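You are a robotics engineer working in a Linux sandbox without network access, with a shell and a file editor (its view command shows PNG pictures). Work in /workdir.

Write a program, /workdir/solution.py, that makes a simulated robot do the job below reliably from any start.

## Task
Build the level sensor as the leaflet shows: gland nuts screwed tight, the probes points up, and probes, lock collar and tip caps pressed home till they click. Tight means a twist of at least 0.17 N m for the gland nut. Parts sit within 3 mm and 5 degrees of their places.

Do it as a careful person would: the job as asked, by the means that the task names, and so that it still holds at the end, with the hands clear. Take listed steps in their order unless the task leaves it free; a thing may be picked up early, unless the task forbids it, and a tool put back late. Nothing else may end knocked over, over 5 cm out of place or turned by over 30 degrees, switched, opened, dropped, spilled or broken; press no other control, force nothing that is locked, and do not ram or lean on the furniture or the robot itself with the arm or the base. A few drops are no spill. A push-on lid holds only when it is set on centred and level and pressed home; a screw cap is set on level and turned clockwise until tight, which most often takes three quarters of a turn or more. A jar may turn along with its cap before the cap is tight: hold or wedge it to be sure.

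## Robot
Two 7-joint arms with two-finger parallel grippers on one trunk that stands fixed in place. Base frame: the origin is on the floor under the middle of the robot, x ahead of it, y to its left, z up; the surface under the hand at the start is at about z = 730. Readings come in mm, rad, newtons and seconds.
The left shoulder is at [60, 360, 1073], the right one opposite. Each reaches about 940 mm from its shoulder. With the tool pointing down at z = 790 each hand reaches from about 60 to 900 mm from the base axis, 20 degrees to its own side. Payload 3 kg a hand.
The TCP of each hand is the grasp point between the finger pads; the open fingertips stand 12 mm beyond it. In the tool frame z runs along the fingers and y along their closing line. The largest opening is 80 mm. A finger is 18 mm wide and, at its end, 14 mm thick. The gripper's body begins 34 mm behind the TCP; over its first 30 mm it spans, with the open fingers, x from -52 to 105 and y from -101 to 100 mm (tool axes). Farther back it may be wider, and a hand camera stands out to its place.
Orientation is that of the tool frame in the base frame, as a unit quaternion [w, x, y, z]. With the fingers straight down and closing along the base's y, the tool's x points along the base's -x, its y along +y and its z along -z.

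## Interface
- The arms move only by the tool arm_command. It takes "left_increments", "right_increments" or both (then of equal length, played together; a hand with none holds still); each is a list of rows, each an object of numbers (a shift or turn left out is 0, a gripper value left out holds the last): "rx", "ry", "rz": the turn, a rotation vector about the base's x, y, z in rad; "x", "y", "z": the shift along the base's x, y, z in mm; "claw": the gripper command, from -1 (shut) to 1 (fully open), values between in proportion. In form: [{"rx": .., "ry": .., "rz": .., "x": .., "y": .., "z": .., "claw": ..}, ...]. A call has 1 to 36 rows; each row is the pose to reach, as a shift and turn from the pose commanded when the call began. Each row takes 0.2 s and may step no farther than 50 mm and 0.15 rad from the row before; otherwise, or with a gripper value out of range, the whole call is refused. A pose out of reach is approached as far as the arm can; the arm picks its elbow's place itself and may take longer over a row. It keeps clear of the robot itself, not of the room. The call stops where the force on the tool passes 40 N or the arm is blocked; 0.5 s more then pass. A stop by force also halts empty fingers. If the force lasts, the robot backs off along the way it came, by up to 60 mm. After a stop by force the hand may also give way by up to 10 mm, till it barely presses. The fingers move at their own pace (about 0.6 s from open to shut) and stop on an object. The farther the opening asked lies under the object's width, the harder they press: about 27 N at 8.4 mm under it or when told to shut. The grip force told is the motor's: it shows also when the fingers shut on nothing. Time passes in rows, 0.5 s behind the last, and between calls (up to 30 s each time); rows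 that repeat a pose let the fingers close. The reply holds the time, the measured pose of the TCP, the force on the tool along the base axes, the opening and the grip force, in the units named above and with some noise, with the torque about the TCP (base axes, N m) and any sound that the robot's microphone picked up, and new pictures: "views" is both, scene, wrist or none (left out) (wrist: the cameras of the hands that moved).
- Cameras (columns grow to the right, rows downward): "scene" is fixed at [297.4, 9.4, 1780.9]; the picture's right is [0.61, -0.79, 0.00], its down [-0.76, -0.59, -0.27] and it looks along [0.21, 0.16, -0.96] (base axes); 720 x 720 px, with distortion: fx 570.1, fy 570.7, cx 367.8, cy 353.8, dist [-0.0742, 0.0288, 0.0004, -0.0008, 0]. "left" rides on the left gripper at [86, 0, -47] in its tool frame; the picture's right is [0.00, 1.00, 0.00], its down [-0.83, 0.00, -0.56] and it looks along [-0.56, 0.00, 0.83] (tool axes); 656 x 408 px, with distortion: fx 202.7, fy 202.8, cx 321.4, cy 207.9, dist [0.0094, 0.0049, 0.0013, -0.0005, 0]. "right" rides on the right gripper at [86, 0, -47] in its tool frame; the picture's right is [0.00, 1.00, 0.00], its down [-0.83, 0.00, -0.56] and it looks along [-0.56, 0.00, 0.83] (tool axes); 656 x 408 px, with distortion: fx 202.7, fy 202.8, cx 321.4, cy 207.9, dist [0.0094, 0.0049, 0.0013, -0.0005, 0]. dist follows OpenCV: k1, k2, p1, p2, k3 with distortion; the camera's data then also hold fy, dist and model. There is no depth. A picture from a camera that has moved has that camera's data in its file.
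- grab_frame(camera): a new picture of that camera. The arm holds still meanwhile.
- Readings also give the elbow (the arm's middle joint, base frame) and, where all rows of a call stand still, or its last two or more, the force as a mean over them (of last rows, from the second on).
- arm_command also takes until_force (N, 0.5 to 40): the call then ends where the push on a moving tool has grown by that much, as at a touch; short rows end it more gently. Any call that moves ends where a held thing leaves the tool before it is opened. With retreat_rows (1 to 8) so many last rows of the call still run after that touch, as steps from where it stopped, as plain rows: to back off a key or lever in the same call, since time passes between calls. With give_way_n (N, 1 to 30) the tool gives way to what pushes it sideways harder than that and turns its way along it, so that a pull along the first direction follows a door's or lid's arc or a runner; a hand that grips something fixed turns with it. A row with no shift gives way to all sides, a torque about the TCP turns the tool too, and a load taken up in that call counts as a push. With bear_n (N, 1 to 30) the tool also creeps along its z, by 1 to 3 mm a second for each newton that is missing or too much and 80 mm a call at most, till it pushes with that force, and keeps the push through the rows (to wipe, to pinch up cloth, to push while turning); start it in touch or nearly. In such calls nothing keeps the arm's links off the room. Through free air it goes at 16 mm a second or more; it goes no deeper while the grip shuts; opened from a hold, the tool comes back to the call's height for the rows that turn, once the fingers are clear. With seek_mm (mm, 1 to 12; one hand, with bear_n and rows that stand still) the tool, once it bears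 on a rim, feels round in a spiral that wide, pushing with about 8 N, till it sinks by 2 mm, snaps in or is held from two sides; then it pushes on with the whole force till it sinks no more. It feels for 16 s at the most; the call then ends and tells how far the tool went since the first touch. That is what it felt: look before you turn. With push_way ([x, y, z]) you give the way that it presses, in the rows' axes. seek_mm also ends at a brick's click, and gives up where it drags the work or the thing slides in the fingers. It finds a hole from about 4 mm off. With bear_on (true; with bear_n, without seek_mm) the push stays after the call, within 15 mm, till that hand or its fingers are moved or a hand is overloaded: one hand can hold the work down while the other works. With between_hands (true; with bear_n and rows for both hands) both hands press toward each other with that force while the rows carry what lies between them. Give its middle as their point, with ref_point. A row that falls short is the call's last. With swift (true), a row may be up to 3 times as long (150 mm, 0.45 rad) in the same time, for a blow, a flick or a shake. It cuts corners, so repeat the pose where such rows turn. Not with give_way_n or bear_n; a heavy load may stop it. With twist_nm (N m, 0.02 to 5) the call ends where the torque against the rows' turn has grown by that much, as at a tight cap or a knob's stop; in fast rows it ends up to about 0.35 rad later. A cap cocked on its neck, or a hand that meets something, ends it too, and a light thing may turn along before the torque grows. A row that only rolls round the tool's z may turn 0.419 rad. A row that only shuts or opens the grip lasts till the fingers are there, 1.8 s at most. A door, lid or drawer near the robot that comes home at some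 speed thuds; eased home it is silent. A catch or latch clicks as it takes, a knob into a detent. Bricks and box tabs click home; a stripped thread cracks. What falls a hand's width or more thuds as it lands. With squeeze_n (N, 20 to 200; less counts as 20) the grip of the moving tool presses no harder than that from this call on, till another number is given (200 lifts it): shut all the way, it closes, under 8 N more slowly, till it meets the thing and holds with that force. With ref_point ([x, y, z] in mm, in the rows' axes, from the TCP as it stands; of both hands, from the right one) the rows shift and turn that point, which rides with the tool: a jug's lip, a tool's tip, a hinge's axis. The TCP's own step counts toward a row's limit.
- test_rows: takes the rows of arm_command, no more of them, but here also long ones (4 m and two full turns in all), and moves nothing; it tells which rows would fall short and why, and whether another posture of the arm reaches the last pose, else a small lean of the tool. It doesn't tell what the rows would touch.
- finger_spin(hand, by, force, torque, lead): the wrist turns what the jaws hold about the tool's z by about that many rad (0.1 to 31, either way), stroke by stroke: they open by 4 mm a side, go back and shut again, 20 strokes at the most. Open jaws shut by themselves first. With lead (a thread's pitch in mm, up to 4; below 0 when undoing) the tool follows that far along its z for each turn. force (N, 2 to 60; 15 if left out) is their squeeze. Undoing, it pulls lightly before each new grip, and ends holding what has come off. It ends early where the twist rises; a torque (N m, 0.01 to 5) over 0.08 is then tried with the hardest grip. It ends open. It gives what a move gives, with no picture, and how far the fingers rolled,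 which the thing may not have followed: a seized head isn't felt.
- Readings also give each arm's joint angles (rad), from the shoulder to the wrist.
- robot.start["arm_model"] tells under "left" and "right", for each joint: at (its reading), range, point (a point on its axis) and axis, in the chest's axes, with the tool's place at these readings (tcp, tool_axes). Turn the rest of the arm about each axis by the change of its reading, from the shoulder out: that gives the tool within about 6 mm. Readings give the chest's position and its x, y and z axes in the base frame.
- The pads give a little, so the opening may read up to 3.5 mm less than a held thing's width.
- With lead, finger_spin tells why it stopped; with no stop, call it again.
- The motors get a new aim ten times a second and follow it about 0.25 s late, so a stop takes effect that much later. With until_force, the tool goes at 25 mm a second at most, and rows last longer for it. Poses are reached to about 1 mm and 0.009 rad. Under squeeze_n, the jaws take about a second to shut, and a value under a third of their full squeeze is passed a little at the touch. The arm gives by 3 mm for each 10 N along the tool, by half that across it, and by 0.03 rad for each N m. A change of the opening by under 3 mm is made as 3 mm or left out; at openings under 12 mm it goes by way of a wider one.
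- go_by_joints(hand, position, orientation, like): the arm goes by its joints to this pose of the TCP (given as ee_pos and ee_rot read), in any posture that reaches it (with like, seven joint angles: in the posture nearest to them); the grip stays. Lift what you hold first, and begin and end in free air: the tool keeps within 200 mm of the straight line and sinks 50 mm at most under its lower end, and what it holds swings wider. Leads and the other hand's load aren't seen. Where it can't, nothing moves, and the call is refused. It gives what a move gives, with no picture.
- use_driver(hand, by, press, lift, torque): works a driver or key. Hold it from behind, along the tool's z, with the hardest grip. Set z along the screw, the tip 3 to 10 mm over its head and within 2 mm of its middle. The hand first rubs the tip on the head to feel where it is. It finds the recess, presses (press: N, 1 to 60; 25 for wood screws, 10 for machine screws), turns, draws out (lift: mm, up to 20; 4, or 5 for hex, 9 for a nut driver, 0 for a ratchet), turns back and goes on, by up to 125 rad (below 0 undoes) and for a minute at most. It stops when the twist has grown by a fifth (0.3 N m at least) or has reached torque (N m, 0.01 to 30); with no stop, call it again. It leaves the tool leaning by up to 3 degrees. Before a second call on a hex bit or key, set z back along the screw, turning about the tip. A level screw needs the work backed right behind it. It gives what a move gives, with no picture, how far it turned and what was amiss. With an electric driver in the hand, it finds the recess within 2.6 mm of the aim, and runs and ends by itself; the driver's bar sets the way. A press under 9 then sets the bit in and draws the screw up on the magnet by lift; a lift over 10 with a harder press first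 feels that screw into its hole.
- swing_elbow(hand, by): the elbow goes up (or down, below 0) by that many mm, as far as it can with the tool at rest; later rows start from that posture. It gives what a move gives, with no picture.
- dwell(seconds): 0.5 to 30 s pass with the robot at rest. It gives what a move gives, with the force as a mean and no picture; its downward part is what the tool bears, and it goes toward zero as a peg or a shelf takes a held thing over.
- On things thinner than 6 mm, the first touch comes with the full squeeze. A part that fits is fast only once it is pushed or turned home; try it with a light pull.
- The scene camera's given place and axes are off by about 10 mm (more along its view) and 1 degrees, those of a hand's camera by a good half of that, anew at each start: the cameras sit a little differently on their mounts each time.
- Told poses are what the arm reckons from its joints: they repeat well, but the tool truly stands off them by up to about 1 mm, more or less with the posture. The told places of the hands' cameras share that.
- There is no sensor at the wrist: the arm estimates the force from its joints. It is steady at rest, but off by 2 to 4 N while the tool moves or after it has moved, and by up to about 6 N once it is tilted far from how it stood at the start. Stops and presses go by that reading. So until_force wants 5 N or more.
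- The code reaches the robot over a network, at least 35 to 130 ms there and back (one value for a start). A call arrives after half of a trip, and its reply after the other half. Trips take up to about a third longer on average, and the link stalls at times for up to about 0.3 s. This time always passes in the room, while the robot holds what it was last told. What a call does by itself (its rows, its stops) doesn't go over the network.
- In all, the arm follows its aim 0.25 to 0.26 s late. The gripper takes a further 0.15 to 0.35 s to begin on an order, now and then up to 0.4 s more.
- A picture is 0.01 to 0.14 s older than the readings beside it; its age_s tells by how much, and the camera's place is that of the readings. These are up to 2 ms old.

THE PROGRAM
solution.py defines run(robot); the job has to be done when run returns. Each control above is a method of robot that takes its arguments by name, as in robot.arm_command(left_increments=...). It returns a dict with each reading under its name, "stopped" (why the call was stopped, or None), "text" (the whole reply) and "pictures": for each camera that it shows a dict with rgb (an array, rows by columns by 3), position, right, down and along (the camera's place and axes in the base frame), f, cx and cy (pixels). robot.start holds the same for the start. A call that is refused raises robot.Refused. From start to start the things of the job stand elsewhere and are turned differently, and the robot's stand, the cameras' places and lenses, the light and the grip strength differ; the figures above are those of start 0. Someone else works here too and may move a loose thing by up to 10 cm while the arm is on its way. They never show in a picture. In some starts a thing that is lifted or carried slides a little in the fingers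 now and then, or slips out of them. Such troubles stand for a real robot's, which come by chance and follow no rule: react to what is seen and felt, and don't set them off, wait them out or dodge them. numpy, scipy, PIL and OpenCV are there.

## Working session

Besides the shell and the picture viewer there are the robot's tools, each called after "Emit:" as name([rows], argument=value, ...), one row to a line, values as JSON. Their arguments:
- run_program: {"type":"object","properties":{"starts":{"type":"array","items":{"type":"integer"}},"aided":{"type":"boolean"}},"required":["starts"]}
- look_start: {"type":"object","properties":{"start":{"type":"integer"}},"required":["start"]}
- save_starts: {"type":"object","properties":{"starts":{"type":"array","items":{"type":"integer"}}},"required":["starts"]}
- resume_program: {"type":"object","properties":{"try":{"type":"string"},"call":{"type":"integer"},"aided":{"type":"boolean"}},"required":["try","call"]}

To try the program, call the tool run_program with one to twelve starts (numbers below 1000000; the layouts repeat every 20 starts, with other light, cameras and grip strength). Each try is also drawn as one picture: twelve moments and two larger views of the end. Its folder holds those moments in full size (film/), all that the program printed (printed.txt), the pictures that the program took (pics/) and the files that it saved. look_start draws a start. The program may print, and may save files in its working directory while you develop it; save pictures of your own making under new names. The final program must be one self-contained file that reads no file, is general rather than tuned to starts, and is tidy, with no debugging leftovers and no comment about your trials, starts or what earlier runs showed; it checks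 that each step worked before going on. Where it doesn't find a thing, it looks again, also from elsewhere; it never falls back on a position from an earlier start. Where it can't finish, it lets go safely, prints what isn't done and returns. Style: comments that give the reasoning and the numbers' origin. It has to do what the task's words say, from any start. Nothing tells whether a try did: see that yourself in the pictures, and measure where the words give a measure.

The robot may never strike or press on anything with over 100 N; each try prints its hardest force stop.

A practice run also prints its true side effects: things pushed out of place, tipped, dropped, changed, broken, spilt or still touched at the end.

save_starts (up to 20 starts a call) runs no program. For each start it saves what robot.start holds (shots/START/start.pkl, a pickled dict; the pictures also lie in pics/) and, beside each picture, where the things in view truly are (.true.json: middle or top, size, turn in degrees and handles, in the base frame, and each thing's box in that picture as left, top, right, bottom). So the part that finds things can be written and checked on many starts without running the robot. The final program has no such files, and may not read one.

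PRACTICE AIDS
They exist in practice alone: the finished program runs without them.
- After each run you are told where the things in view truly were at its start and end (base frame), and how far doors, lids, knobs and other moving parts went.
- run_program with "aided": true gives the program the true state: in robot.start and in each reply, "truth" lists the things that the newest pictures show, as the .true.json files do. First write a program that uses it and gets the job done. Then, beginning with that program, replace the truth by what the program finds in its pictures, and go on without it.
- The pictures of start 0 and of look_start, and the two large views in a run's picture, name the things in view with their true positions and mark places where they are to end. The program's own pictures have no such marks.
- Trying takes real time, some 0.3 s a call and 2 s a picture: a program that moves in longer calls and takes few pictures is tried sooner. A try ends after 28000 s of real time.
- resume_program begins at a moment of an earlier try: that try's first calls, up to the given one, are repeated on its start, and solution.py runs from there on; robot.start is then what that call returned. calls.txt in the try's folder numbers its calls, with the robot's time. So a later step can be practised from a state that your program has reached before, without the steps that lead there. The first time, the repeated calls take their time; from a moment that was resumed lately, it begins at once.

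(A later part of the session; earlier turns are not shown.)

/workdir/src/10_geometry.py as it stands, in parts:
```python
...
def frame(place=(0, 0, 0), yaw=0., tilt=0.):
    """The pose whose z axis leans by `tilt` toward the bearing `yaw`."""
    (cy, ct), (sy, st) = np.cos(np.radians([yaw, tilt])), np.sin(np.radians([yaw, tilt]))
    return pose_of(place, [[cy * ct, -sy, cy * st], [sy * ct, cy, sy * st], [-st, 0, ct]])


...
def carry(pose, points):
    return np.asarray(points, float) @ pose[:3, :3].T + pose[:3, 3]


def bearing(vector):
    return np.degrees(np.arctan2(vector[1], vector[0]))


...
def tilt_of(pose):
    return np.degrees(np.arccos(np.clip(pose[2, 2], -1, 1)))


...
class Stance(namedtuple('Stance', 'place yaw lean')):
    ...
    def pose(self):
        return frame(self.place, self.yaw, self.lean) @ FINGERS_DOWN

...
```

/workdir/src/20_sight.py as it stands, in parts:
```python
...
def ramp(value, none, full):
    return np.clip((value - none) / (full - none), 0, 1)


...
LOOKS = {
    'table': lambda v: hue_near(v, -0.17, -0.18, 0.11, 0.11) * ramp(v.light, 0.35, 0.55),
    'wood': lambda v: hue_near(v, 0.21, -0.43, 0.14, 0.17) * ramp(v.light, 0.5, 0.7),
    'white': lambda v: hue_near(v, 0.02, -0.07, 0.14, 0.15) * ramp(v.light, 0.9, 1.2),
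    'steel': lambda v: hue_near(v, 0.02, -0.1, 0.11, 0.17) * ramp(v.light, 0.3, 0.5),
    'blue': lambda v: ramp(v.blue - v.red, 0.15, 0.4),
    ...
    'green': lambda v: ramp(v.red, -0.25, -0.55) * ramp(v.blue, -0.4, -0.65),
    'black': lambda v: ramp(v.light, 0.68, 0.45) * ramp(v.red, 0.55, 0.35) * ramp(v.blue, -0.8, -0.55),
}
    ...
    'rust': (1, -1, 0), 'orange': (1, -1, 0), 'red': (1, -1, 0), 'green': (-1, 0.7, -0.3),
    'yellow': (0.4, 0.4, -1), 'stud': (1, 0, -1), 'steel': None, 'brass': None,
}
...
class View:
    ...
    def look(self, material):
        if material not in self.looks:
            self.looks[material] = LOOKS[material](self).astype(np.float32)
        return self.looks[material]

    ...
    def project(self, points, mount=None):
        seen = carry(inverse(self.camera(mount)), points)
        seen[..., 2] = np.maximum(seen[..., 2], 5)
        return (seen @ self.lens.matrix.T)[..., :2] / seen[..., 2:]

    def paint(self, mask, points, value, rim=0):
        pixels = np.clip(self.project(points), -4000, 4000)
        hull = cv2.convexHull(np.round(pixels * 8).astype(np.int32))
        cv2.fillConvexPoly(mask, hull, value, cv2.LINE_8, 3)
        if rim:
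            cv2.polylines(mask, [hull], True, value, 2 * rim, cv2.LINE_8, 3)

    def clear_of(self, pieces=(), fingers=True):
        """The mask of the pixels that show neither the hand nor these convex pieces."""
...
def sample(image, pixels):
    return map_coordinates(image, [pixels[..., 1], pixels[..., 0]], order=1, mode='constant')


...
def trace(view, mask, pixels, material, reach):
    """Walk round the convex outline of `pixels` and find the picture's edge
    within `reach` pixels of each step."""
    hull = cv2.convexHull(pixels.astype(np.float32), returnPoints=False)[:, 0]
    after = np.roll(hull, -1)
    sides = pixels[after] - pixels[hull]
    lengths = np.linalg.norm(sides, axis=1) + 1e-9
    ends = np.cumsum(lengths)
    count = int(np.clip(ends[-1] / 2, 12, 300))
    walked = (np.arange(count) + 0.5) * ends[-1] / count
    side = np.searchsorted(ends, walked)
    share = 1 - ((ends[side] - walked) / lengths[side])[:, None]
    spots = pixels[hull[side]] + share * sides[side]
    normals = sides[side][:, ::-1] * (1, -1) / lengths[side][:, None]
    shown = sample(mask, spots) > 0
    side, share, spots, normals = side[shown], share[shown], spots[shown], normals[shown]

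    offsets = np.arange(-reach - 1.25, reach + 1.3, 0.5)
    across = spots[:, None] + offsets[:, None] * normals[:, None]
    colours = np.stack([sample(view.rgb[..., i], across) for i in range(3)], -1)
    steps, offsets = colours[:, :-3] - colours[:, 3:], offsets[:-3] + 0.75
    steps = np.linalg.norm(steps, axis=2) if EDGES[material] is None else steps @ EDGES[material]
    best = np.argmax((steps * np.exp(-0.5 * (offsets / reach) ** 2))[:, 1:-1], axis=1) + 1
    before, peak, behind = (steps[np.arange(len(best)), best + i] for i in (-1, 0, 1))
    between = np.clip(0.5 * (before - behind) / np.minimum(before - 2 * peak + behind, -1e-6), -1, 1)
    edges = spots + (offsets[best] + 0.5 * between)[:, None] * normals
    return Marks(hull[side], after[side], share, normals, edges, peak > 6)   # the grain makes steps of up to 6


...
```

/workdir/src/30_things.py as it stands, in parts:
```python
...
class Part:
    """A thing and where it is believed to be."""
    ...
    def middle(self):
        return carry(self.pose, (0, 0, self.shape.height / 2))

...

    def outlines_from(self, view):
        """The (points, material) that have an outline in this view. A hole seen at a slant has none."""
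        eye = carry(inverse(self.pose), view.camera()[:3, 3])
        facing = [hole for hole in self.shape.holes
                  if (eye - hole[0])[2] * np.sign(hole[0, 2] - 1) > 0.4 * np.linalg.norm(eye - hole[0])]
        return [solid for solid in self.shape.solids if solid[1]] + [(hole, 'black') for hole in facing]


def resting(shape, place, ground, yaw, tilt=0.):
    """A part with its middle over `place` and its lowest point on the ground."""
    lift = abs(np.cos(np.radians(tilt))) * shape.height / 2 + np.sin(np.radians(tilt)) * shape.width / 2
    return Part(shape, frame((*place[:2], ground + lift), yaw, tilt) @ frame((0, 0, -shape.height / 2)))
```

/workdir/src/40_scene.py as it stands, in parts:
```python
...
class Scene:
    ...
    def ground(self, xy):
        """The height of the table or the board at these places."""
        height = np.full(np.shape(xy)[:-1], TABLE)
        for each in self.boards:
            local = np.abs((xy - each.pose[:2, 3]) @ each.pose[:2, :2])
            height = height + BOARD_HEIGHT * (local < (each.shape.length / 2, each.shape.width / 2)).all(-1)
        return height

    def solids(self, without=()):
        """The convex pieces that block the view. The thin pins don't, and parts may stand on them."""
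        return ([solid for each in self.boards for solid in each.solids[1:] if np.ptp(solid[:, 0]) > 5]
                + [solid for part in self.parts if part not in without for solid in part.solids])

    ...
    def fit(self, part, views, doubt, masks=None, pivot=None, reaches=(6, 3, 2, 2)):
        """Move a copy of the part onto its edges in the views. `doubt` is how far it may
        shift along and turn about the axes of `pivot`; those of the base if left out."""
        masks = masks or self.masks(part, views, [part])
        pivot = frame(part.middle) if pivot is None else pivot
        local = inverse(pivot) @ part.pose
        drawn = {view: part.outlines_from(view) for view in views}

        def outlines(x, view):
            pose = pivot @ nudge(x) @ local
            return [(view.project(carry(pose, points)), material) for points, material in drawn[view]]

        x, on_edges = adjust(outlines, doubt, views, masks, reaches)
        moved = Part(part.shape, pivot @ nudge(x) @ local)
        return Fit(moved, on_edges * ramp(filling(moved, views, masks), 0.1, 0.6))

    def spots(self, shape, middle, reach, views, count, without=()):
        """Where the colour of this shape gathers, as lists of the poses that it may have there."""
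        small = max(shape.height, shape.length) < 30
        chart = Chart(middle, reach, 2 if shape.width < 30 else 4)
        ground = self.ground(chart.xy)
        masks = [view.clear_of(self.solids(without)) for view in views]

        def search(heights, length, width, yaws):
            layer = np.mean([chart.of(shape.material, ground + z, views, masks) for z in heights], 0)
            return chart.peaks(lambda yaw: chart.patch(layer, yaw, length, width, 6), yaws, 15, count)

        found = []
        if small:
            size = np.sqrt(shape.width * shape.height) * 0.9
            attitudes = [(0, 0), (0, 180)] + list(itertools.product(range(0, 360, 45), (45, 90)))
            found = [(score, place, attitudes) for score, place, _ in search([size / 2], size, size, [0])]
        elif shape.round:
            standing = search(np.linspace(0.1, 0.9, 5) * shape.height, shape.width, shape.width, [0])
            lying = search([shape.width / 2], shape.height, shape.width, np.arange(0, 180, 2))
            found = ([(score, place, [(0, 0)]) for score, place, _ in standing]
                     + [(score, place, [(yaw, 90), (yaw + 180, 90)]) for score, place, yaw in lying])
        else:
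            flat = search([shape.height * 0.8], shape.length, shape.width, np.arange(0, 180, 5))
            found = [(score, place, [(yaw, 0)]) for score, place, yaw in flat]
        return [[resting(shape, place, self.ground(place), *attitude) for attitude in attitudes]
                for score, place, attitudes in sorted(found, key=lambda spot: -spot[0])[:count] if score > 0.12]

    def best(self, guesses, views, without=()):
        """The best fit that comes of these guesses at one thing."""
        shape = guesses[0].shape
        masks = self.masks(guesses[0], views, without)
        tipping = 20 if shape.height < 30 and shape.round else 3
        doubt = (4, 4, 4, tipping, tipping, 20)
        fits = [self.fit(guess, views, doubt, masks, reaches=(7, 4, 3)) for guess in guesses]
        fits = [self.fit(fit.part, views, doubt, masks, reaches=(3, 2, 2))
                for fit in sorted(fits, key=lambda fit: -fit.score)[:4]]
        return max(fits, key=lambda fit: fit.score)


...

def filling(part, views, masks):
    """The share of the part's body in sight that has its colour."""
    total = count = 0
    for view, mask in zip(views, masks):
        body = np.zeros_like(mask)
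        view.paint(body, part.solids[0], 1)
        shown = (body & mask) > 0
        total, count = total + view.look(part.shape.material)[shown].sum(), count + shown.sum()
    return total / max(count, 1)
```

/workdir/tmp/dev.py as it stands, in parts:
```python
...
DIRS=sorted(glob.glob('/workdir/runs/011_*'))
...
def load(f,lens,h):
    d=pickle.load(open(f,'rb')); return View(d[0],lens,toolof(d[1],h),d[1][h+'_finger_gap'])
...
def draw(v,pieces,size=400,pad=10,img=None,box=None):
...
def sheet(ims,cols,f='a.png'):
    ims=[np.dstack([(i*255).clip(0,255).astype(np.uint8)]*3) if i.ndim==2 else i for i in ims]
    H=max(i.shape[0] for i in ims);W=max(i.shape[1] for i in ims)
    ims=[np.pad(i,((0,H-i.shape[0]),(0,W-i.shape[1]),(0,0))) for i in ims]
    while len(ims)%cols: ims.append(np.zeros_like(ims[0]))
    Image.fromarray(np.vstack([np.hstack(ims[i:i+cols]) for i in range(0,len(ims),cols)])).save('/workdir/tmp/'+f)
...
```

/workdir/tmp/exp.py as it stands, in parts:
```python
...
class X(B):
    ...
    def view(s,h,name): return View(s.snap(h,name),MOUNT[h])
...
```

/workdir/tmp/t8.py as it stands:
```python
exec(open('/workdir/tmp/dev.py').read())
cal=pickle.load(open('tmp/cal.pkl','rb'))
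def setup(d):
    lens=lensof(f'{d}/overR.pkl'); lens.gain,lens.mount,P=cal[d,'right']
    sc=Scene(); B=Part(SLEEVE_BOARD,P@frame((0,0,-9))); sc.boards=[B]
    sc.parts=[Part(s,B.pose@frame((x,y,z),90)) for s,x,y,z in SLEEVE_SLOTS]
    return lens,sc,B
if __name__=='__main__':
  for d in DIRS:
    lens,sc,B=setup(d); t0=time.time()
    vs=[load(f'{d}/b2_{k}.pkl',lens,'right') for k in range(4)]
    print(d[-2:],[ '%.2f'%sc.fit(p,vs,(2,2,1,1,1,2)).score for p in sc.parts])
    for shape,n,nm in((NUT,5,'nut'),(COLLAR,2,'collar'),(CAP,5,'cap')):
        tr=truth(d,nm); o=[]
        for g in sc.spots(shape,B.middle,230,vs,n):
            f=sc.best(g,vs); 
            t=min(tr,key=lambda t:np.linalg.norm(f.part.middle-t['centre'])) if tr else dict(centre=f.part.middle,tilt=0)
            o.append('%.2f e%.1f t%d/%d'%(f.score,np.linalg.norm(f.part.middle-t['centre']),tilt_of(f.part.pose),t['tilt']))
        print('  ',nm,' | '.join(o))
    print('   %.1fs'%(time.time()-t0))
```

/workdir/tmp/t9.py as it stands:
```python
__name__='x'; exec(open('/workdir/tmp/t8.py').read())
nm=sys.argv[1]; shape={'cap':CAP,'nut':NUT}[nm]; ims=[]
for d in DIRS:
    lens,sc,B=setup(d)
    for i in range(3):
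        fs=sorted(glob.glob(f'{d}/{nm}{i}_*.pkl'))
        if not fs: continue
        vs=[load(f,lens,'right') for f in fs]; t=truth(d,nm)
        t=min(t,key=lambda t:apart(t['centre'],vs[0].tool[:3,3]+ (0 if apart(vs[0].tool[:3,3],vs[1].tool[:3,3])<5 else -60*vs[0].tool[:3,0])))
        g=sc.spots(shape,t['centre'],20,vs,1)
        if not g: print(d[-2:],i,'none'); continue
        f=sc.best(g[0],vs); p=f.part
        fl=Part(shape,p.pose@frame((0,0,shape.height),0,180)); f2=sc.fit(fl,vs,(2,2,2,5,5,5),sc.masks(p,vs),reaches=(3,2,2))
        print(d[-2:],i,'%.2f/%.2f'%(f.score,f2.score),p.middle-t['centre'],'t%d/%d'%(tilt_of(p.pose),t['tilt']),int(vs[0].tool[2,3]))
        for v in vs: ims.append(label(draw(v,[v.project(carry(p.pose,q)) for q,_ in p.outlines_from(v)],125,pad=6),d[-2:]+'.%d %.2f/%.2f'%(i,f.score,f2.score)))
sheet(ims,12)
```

View /workdir/tmp/a.png

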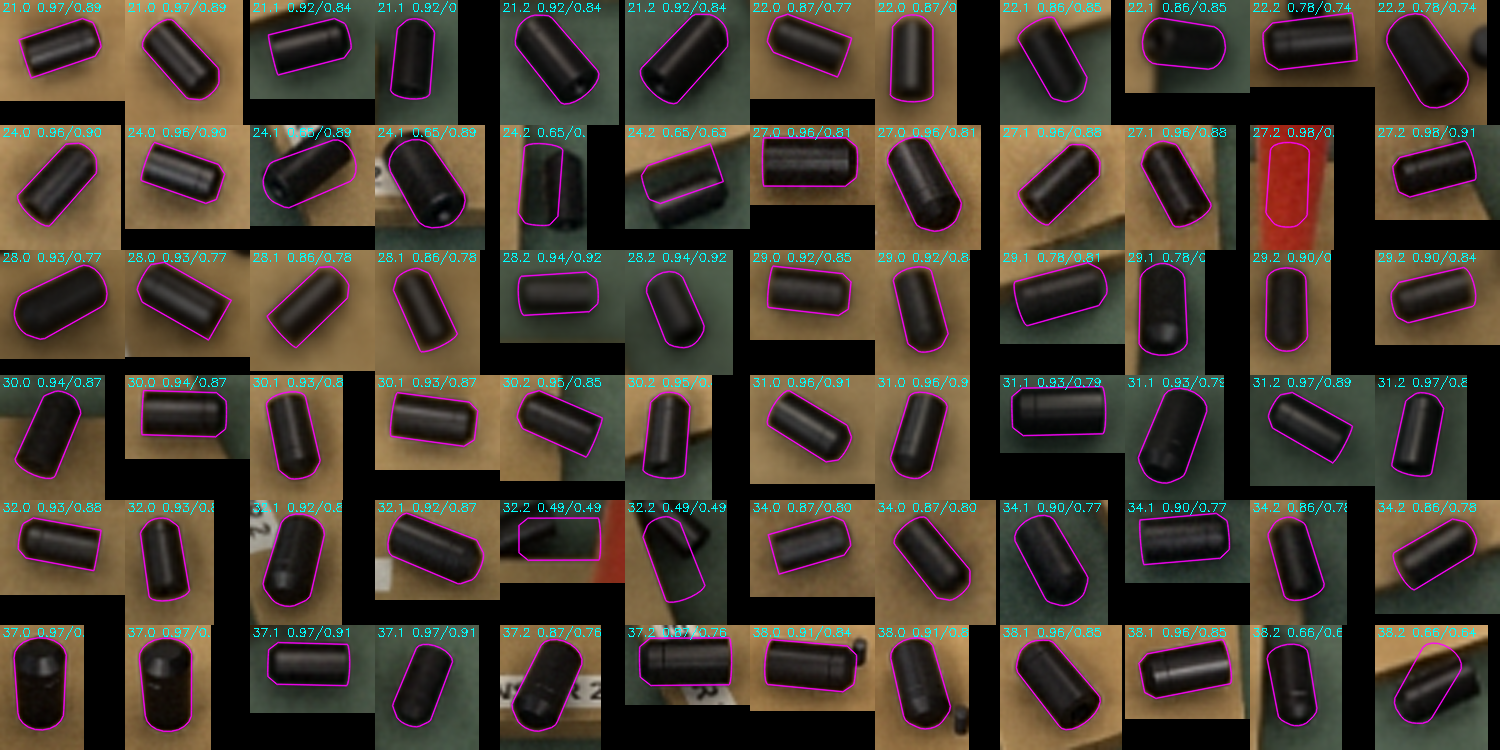

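```bash
cd /workdir && python - <<'E'
s=open('src/20_sight.py').read()
s=s.replace("""    'black': lambda v: ramp(v.light, 0.68, 0.45) * ramp(v.red, 0.55, 0.35) * ramp(v.blue, -0.8, -0.55),""",
"""    'black': lambda v: (ramp(v.light, 0.68, 0.45) * ramp(v.red, 0.55, 0.35) * ramp(v.blue, -0.8, -0.55)
                        * np.maximum(ramp(v.red, -0.12, -0.03), ramp(v.light, 0.3, 0.18))),""")
s=s.replace("""    best = np.argmax((steps * np.exp(-0.5 * (offsets / reach) ** 2))[:, 1:-1], axis=1) + 1
""","""    likely = steps * np.exp(-0.5 * (offsets / reach) ** 2)
    if material in LOOKS:   # an edge with the right colour inside it comes first
        likely *= 0.25 + sample(view.look(material), spots[:, None] + (offsets - 2)[:, None] * normals[:, None])
    best = np.argmax(likely[:, 1:-1], axis=1) + 1
""")
s=s.replace("'stud': (1, 0, -1),","'stud': (1, 0, -1), 'hole': (-0.4, -0.4, -0.2),")
open('src/20_sight.py','w').write(s)
s=open('src/30_things.py').read()
s=s.replace("[(hole, 'black') for hole in facing]","[(hole, 'hole') for hole in facing]")
open('src/30_things.py','w').write(s)
s=open('src/40_scene.py').read()
s=s.replace('''            size = np.sqrt(shape.width * shape.height) * 0.9
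            attitudes = [(0, 0), (0, 180)] + list(itertools.product(range(0, 360, 45), (45, 90)))
            found = [(score, place, attitudes) for score, place, _ in search([size / 2], size, size, [0])]
''','''            found = [(score, place, [(0, 0), (0, 180), *itertools.product(yaw + np.arange(0, 360, 45), (45, 90))])
                     for score, place, yaw in search([shape.width / 2], max(shape.height, shape.width) * 0.9,
                                                     shape.width * 0.9, np.arange(0, 180, 15))]
''')
s=s.replace('''        fits = [self.fit(fit.part, views, doubt, masks, reaches=(3, 2, 2))
                for fit in sorted(fits, key=lambda fit: -fit.score)[:4]]
        return max(fits, key=lambda fit: fit.score)
''','''        fits = [self.fit(fit.part, views, doubt, masks, reaches=(4, 3, 2, 2))
                for fit in sorted(fits, key=lambda fit: -fit.score)[:3]]
        best = max(fits, key=lambda fit: fit.score)
        if shape.round:
            fits.append(self.fit(best.part.end_for_end(), views, doubt, masks, reaches=(3, 2, 2)))
        return max(fits, key=lambda fit: fit.score)
''')
open('src/40_scene.py','w').write(s)
s=open('src/30_things.py').read()
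s=s.replace('''    def outlines_from''','''    def end_for_end(self):
        return Part(self.shape, self.pose @ frame((0, 0, self.shape.height), tilt=180))

    def outlines_from''')
open('src/30_things.py','w').write(s)
E
python tmp/t9.py cap | awk '{printf "%s; ", $0} END{print ""}'; cp tmp/a.png tmp/b.png; python tmp/t9.py nut | awk '{printf "%s; ", $0} END{print ""}'; python -c "
from PIL import Image
a=Image.open('/workdir/tmp/a.png');b=Image.open('/workdir/tmp/b.png');c=Image.new('RGB',(a.width,a.height+b.height));c.paste(b,(0,0));c.paste(a,(0,b.height));c.save('/workdir/tmp/a.png')"
```

```text
21 0 0.96/0.88 [0.96 0.24 1.11] t82/90 879; 21 1 0.93/0.85 [ 1.44 -0.36  0.33] t88/88 880; 21 2 0.92/0.84 [0.09 0.06 1.65] t89/88 799; 22 0 0.90/0.77 [ 0.28 -0.32  1.77] t87/88 880; 22 1 0.90/0.84 [ 0.89 -0.4   0.96] t134/127 880; 22 2 0.82/0.75 [ 0.79 -0.23  1.89] t97/90 800; 24 0 0.97/0.89 [-0.65  0.36  1.3 ] t94/90 880; 24 1 0.93/0.85 [-0.64 -0.34  1.47] t91/90 799; 24 2 0.95/0.85 [-0.29  0.58  0.44] t89/90 879; 27 0 0.95/0.81 [0.12 0.57 1.58] t88/90 800; 27 1 0.96/0.88 [-0.33 -0.73  1.85] t92/90 880; 27 2 0.98/0.90 [ 0.83  1.17 -1.22] t89/90 879; 28 0 0.93/0.78 [-1.17  1.58  0.52] t76/88 800; 28 1 0.87/0.80 [-0.06  1.13  0.93] t99/88 880; 28 2 0.94/0.92 [-1.27 -0.73 -0.05] t79/88 880; 29 0 0.89/0.85 [-0.07  0.79  0.29] t87/90 880; 29 1 0.81/0.78 [-0.41  0.9   1.44] t86/90 800; 29 2 0.89/0.84 [0.54 1.13 0.28] t82/90 880; 30 0 0.93/0.86 [-1.12  0.09  1.92] t92/90 880; 30 1 0.92/0.88 [-1.33  0.12  1.66] t89/90 880; 30 2 0.93/0.85 [-1.54 -0.12  1.24] t89/90 880; 31 0 0.96/0.91 [0.39 0.49 0.9 ] t85/88 879; 31 1 0.93/0.78 [0.39 0.58 1.2 ] t88/90 801; 31 2 0.98/0.88 [0.17 0.02 1.05] t87/88 880; 32 0 0.95/0.87 [-0.62  0.05  1.34] t84/88 880; 32 1 0.93/0.87 [ 0.15 -0.07  1.58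] t87/90 799; 32 2 0.81/0.75 [-1.1   0.16  2.77] t64/88 880; 34 0 0.87/0.77 [-0.88 -0.59  0.44] t74/90 879; 34 1 0.89/0.76 [-0.96 -0.03  1.02] t87/90 799; 34 2 0.85/0.79 [-0.7  -0.33  0.86] t90/88 879; 37 0 0.96/0.95 [-1.3   1.7  -0.44] t179/0 799; 37 1 0.97/0.90 [-0.6   1.43  1.61] t83/88 879; 37 2 0.87/0.76 [-1.78  1.11  2.07] t88/90 799; 38 0 0.91/0.84 [-0.28 -0.66  2.47] t86/88 799; 38 1 0.96/0.87 [ 0.04 -0.56  2.17] t92/88 800; 38 2 0.81/0.75 [ 1.19 -0.49  1.07] t87/90 880; 
21 0 0.81/0.63 [-0.06  0.63  1.14] t1/0 800; 21 1 0.89/0.77 [0.36 1.05 1.05] t3/0 880; 21 2 0.66/0.65 [1.85 4.31 1.09] t66/90 879; 22 0 0.83/0.61 [0.8  0.17 1.51] t1/0 879; 22 1 0.79/0.65 [0.62 0.7  0.96] t0/0 799; 22 2 0.88/0.79 [ 3.48  2.86 -6.74] t83/90 879; 24 0 0.81/0.63 [-0.77  0.15  1.18] t3/0 799; 24 1 0.77/0.57 [0.07 0.46 1.01] t32/33 800; 24 2 0.83/0.59 [-0.28  0.23  1.42] t2/0 879; 27 0 0.75/0.60 [ 0.39 -0.35  1.3 ] t0/0 800; 27 1 0.84/0.63 [-0.08 -0.36  0.16] t1/0 879; 27 2 0.76/0.65 [-0.14 -0.27  1.35] t2/0 801; 28 0 0.78/0.66 [-0.87  0.91  0.98] t27/26 799; 28 1 0.77/0.64 [-0.85  1.06  0.3 ] t3/0 799; 28 2 0.73/0.49 [-0.68  0.93  1.8 ] t30/28 799; 29 0 0.69/0.67 [1.24 0.47 0.26] t87/90 801; 29 1 0.75/0.58 [0.16 0.76 0.47] t0/0 800; 29 2 0.82/0.60 [-0.26  0.22  2.21] t3/0 880; 30 0 0.81/0.65 [-0.62  0.03  1.35] t28/30 800; 30 1 0.80/0.61 [-0.96  0.21  1.4 ] t3/0 799; 30 2 0.69/0.53 [-0.72  0.51  1.09] t0/0 799; 31 0 0.83/0.61 [-0.05  0.53  0.76] t1/0 800; 31 1 0.82/0.60 [-0.11  0.44  1.  ] t2/0 800; 31 2 0.84/0.68 [-0.33  0.28  0.06] t28/31 879; 32 0 0.75/0.64 [-0.15  0.26  1.58] t32/32 799; 32 1 0.79/0.64 [-0.54  0.27  1.65] t3/0 800; 32 2 0.78/0.66 [-0.47 -0.56  1.43] t31/32 880; 34 0 0.75/0.62 [-0.68 -0.39  0.94] t2/0 800; 34 1 none; 34 2 0.73/0.59 [ 0.07  0.58 -0.02] t18/26 879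; 37 0 0.86/0.68 [-1.24  1.45  0.24] t2/0 880; 37 1 0.72/0.51 [-1.25  1.24  2.13] t27/28 800; 37 2 0.80/0.76 [ 0.4   1.05 -1.96] t82/90 880; 38 0 0.71/0.70 [-1.23  0.61 -1.8 ] t127/33 880; 38 1 0.78/0.64 [ 0.23 -0.19  2.08] t2/0 800; 38 2 0.79/0.58 [0.02 0.03 2.08] t2/0 799; 
```

View /workdir/tmp/a.png

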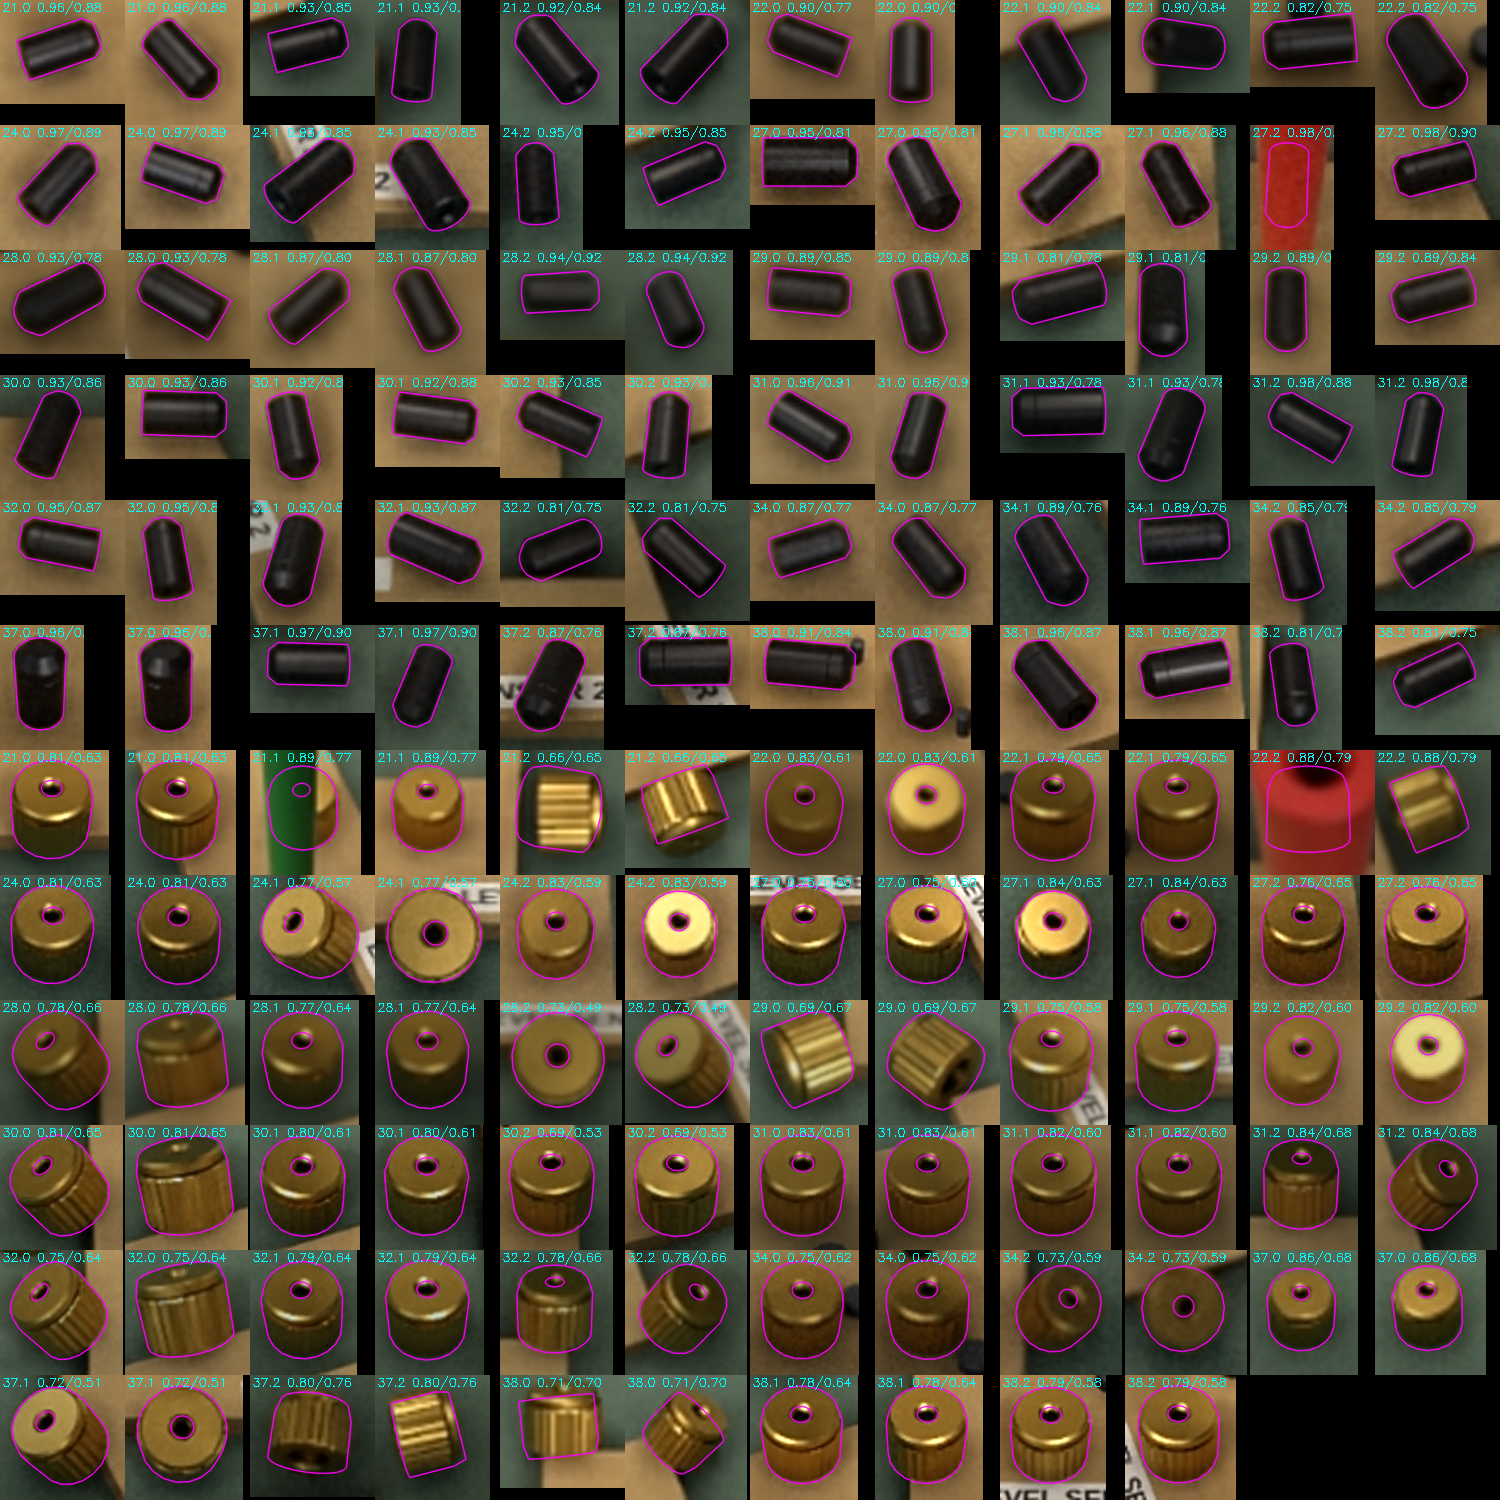

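```bash
cd /workdir && python - <<'E'
s=open('src/20_sight.py').read()
s=s.replace("""    if material in LOOKS:   # an edge with the right colour inside it comes first
        likely *= 0.25 + sample(view.look(material), spots[:, None] + (offsets - 2)[:, None] * normals[:, None])
""","""    if material in LOOKS:   # an edge that has the right colour inside it, and there only, comes first
        inside, outside = (sample(view.look(material), spots[:, None] + (offsets + by)[:, None] * normals[:, None])
                           for by in (-1.5, 2))
        likely *= (0.3 + inside) * (1.2 - outside)
""")
open('src/20_sight.py','w').write(s)
s=open('src/40_scene.py').read()
s=s.replace("on_edges * ramp(filling(moved, views, masks), 0.1, 0.6))","on_edges * np.sqrt(contrast(moved, views, masks)))")
a=s.index("def filling")
s=s[:a]+'''def contrast(part, views, masks):
    """How much more the part's colour shows on its body than just around it, from 0 to 1."""
    inside, around = [], []
    for view, mask in zip(views, masks):
        zones = np.zeros_like(mask)
        view.paint(zones, part.solids[0], 1, rim=3)
        view.paint(zones, part.solids[0], 2)
        inside.append(view.look(part.shape.material)[zones * mask == 2])
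        around.append(view.look(part.shape.material)[zones * mask == 1])
    inside, around = np.concatenate(inside), np.concatenate(around)
    return max(inside.mean() - around.mean(), 0) if len(inside) and len(around) else 0


'''
s=s.replace('''        if shape.round:
            fits.append(self.fit(best.part.end_for_end(), views, doubt, masks, reaches=(3, 2, 2)))
        return max(fits, key=lambda fit: fit.score)
''','''        if not shape.round:
            return best

        # Most things stand or lie level; the pictures have to show it clearly if one doesn't.
        fits = [best, self.fit(best.part.end_for_end(), views, doubt, masks, reaches=(3, 2, 2))]
        ranked = [(fit.score, fit) for fit in fits]
        for part, _ in fits:
            tilt = 90 * round(tilt_of(part.pose) / 90)
            level = resting(shape, part.middle, self.ground(part.middle[:2]), bearing(part.pose[:3, 2]), tilt)
            fit = self.fit(level, views, (3, 3, 0.7, 0, 0, 10), masks, reaches=(4, 3, 2, 2))
            ranked.append((fit.score + (0.06, 0.04, 0)[tilt // 90], fit))
        return max(ranked, key=lambda pair: pair[0])[1]
''')
open('src/40_scene.py','w').write(s)
E
sed -i "s|        g=sc.spots(shape,t\['centre'\],20,vs,1)|        show=vs; vs=vs+[load(f'{d}/b2_{k}.pkl',lens,'right') for k in (0,3)]; g=sc.spots(shape,t['centre'],20,vs,1)|; s|        for v in vs: ims|        for v in show: ims|" tmp/t9.py
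python tmp/t9.py cap | awk '{printf "%s.%s %s %s; ", $1,$2,$3,$(NF-1)} END{print ""}';  python tmp/t9.py nut | awk '{printf "%s; ", $0} END{print ""}'; python tmp/t8.py | head -50 | cut -c1-140
```

```text
21.0 0.80/0.76 t90/90; 21.1 0.70/0.66 t90/88; 21.2 0.70/0.67 t90/88; 22.0 0.75/0.70 t90/88; 22.1 0.60/0.57 t130/127; 22.2 0.59/0.53 t90/90; 24.0 0.79/0.74 t90/90; 24.1 0.77/0.73 t90/90; 24.2 0.73/0.69 t90/90; 27.0 0.72/0.64 t90/90; 27.1 0.76/0.69 t90/90; 27.2 0.77/0.70 t90/90; 28.0 0.69/0.67 t90/88; 28.1 0.74/0.70 t90/88; 28.2 0.69/0.67 t90/88; 29.0 0.73/0.72 t90/90; 29.1 0.61/0.58 t90/90; 29.2 0.73/0.71 t90/90; 30.0 0.62/0.59 t90/90; 30.1 0.76/0.73 t90/90; 30.2 0.66/0.62 t90/90; 31.0 0.81/0.77 t90/88; 31.1 0.78/0.66 t90/90; 31.2 0.73/0.67 t90/88; 32.0 0.80/0.74 t90/88; 32.1 0.69/0.65 t90/90; 32.2 0.57/0.55 t90/88; 34.0 0.75/0.72 t90/90; 34.1 0.66/0.62 t90/90; 34.2 0.65/0.63 t90/88; 37.0 0.73/0.74 t0/0; 37.1 0.73/0.69 t90/88; 37.2 0.68/0.61 t90/90; 38.0 0.72/0.65 t90/88; 38.1 0.71/0.67 t90/88; 38.2 0.55/0.57 t90/90; 
21 0 0.69/0.53 [0.27 0.66 0.72] t0/0 800; 21 1 0.82/0.64 [0.61 0.91 0.34] t0/0 880; 21 2 0.64/0.59 [ 0.94  0.56 -0.03] t90/90 879; 22 0 0.70/0.56 [ 1.02 -0.12  0.79] t0/0 879; 22 1 0.67/0.56 [0.74 0.7  0.83] t0/0 799; 22 2 0.60/0.58 [ 0.97 -1.2   1.09] t81/90 879; 24 0 0.62/0.51 [-0.72  0.23  0.78] t0/0 799; 24 1 0.71/0.54 [0.09 0.43 0.99] t31/33 800; 24 2 0.74/0.59 [-0.21  0.42  0.48] t0/0 879; 27 0 0.63/0.55 [ 0.51 -0.47  1.09] t0/0 800; 27 1 0.63/0.52 [-0.52  0.31  0.17] t0/0 879; 27 2 0.68/0.54 [ 0.4  -0.25  0.65] t0/0 801; 28 0 0.63/0.48 [-0.    1.02  0.09] t24/26 799; 28 1 0.57/0.46 [-0.11  1.06 -0.26] t0/0 799; 28 2 0.65/0.48 [-0.42  1.3   0.85] t27/28 799; 29 0 0.56/0.53 [0.92 1.38 0.15] t90/90 801; 29 1 0.68/0.54 [0.31 0.75 0.3 ] t0/0 800; 29 2 0.68/0.55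 [-0.05  0.84  0.55] t0/0 880; 30 0 0.71/0.55 [-0.25  0.02  1.01] t27/30 800; 30 1 0.63/0.49 [-0.59  0.46  0.91] t0/0 799; 30 2 0.66/0.50 [-1.04  0.56  1.32] t0/0 799; 31 0 0.70/0.52 [0.08 0.6  0.55] t0/0 800; 31 1 0.75/0.52 [0.24 0.65 0.5 ] t0/0 800; 31 2 0.77/0.62 [-0.4   0.16 -0.33] t28/31 879; 32 0 0.66/0.52 [ 0.12 -0.1   1.24] t28/32 799; 32 1 0.56/0.49 [-0.22  0.24  1.11] t0/0 800; 32 2 0.71/0.60 [-0.26  0.02  0.29] t28/32 880; 34 0 0.67/0.55 [-0.76 -0.5   1.04] t0/0 800; 34 1 0.25/0.19 [-2.56 -1.48  2.36] t21/26 800; 34 2 0.65/0.52 [ 0.71  1.87 -1.17] t26/26 879; 37 0 0.73/0.61 [-1.29  1.63  0.37] t0/0 880; 37 1 0.60/0.48 [0.21 1.36 1.31] t33/28 800; 37 2 0.69/0.67 [ 0.34  0.99 -1.93] t83/90 880; 38 0 0.68/0.61 [ 0.   -0.42  0.95] t34/33 880; 38 1 0.66/0.52 [ 0.96 -0.04  1.16] t0/0 800; 38 2 0.70/0.53 [0.63 0.39 1.13] t0/0 799; 
21 ['0.73', '0.80', '0.83', '0.76']
   nut 0.63 e1.4 t86/90 | 0.73 e0.6 t0/0 | 0.81 e1.1 t0/0 | 0.59 e1.4 t86/0 | 0.12 e51.6 t90/0
   collar 0.70 e0.0 t0/0 | 0.00 e0.0 t0/0
   cap 0.79 e1.2 t90/90 | 0.76 e0.9 t90/88 | 0.70 e1.5 t90/88 | 0.01 e60.7 t0/88 | 0.05 e127.6 t0/90
   4.0s
22 ['0.64', '0.65', '0.70', '0.70']
   nut 0.60 e1.5 t82/90 | 0.71 e1.4 t0/0 | 0.74 e1.5 t0/0 | 0.74 e1.4 t0/0 | 0.28 e141.2 t78/0
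   collar 0.56 e0.0 t0/0 | 0.00 e0.0 t0/0
   cap 0.76 e0.3 t90/88 | 0.73 e1.1 t90/90 | 0.63 e0.1 t130/127 | 0.09 e121.7 t0/88 | 0.02 e121.7 t0/88
   3.9s
24 ['0.74', '0.77', '0.77', '0.76']
   nut 0.76 e0.7 t0/0 | 0.71 e0.4 t31/33 | 0.55 e0.9 t0/0 | 0.30 e54.9 t29/0 | 0.12 e136.8 t90/0
   collar 0.63 e0.0 t0/0 | 0.09 e0.0 t90/0
   cap 0.71 e0.9 t90/90 | 0.81 e1.2 t90/90 | 0.78 e1.4 t90/90 | 0.04 e53.1 t0/90 | 0.00 e105.6 t0/90
   3.9s
27 ['0.72', '0.81', '0.82', '0.78']
   nut 0.64 e1.3 t0/0 | 0.74 e1.5 t0/0 | 0.73 e1.0 t0/0 | 0.50 e2.0 t90/0 | 0.28 e117.1 t23/0
   collar 0.70 e0.0 t0/0 | 0.00 e0.0 t0/0
   cap 0.78 e0.7 t90/90 | 0.82 e0.3 t90/90 | 0.80 e1.3 t90/90 | 0.00 e65.5 t0/90 | 0.00 e29.2 t0/90
   4.0s
28 ['0.72', '0.61', '0.69', '0.65']
   nut 0.70 e1.6 t27/28 | 0.68 e1.1 t23/26 | 0.27 e189.5 t23/28 | 0.49 e0.9 t0/0 | 0.53 e0.9 t95/26
   collar 0.59 e0.0 t0/0 | 0.00 e0.0 t0/0
   cap 0.75 e0.8 t92/88 | 0.73 e2.1 t90/88 | 0.62 e2.0 t90/88 | 0.09 e112.0 t0/88 | 0.15 e236.0 t90/88
   4.0s
29 ['0.74', '0.70', '0.73', '0.71']
   nut 0.54 e2.5 t90/90 | 0.75 e1.1 t0/0 | 0.61 e0.9 t0/0 | 0.30 e60.6 t72/0 | 0.55 e1.9 t90/90
   collar 0.55 e0.0 t0/0 | 0.09 e0.0 t90/0
   cap 0.69 e1.1 t90/90 | 0.69 e0.8 t90/90 | 0.52 e1.5 t90/90 | 0.05 e46.6 t0/90 | 0.00 e38.8 t0/90
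   4.1s
30 ['0.73', '0.75', '0.77', '0.72']
   nut 0.75 e0.8 t30/30 | 0.71 e2.0 t0/0 | 0.61 e1.2 t0/0 | 0.37 e149.8 t34/0 | 0.74 e0.9 t30/30
   collar 0.59 e1.7 t0/0 | 0.00 e80.5 t0/0
   cap 0.73 e1.5 t90/90 | 0.74 e1.5 t90/90 | 0.72 e2.8 t90/90 | 0.03 e49.9 t0/90 | 0.01 e79.8 t0/90
   4.0s
31 ['0.70', '0.79', '0.78', '0.75']
   nut 0.78 e0.8 t29/31 | 0.66 e0.9 t0/0 | 0.30 e120.8 t17/31 | 0.59 e0.7 t0/0 | 0.59 e1.4 t44/31
   collar 0.08 e0.0 t90/0 | 0.00 e0.0 t0/0
   cap 0.83 e0.8 t90/88 | 0.72 e0.5 t90/88 | 0.78 e1.1 t90/90 | 0.03 e111.7 t0/88 | 0.11 e63.2 t0/88
   3.9s
32 ['0.73', '0.78', '0.80', '0.74']
   nut 0.69 e0.3 t28/32 | 0.73 e0.4 t28/32 | 0.31 e134.8 t55/32 | 0.60 e1.8 t45/32 | 0.59 e1.1 t49/32
   collar 0.19 e0.0 t90/0 | 0.00 e0.0 t0/0
   cap 0.79 e0.5 t90/88 | 0.76 e1.2 t90/90 | 0.56 e1.0 t90/88 | 0.05 e55.1 t0/88 | 0.09 e105.6 t0/88
   3.8s
34 ['0.70', '0.69', '0.72', '0.71']
   nut 0.71 e2.5 t25/26 | 0.69 e3.2 t25/26 | 0.76 e2.1 t0/0 | 0.42 e6.2 t90/26 | 0.12 e156.4 t90/26
   collar 0.65 e0.0 t0/0 | 0.12 e0.0 t90/0
   cap 0.75 e0.7 t90/90 | 0.65 e2.0 t90/90 | 0.72 e1.0 t90/88 | 0.06 e69.2 t0/88 | 0.03 e93.6 t0/90
   4.0s
```

```bash
cd /workdir && cat > tmp/t10.py <<'E'
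__name__='x'; exec(open('/workdir/tmp/t8.py').read())
ims=[]
for d in DIRS[7:9]:
    lens,sc,B=setup(d)
    vs=[load(f'{d}/b2_{k}.pkl',lens,'right') for k in range(4)]
    p=resting(COLLAR,carry(B.pose,(20,-58,0)),739,0)
    print([g[0].middle for g in sc.spots(COLLAR,B.middle,230,vs,2)],p.middle,sc.best([p],vs).score)
    for v in vs:
        ims+=[draw(v,[v.project(p.solids[0])],180,pad=20,img=i) for i in (v.rgb,v.look('orange')*.5+.5*v.clear_of(sc.solids()))]
sheet(ims,8)
E
python tmp/t10.py
```

```text
[array([ 643.06, -194.62,  744.  ]), array([ 483.06, -114.62,  744.  ])] [ 574.91 -162.68  744.  ] 0.4815637628071069
[array([592.89, -94.62, 744.  ]), array([432.89, -14.62, 744.  ])] [524.99 -62.58 744.  ] 0.5460483114074568
```

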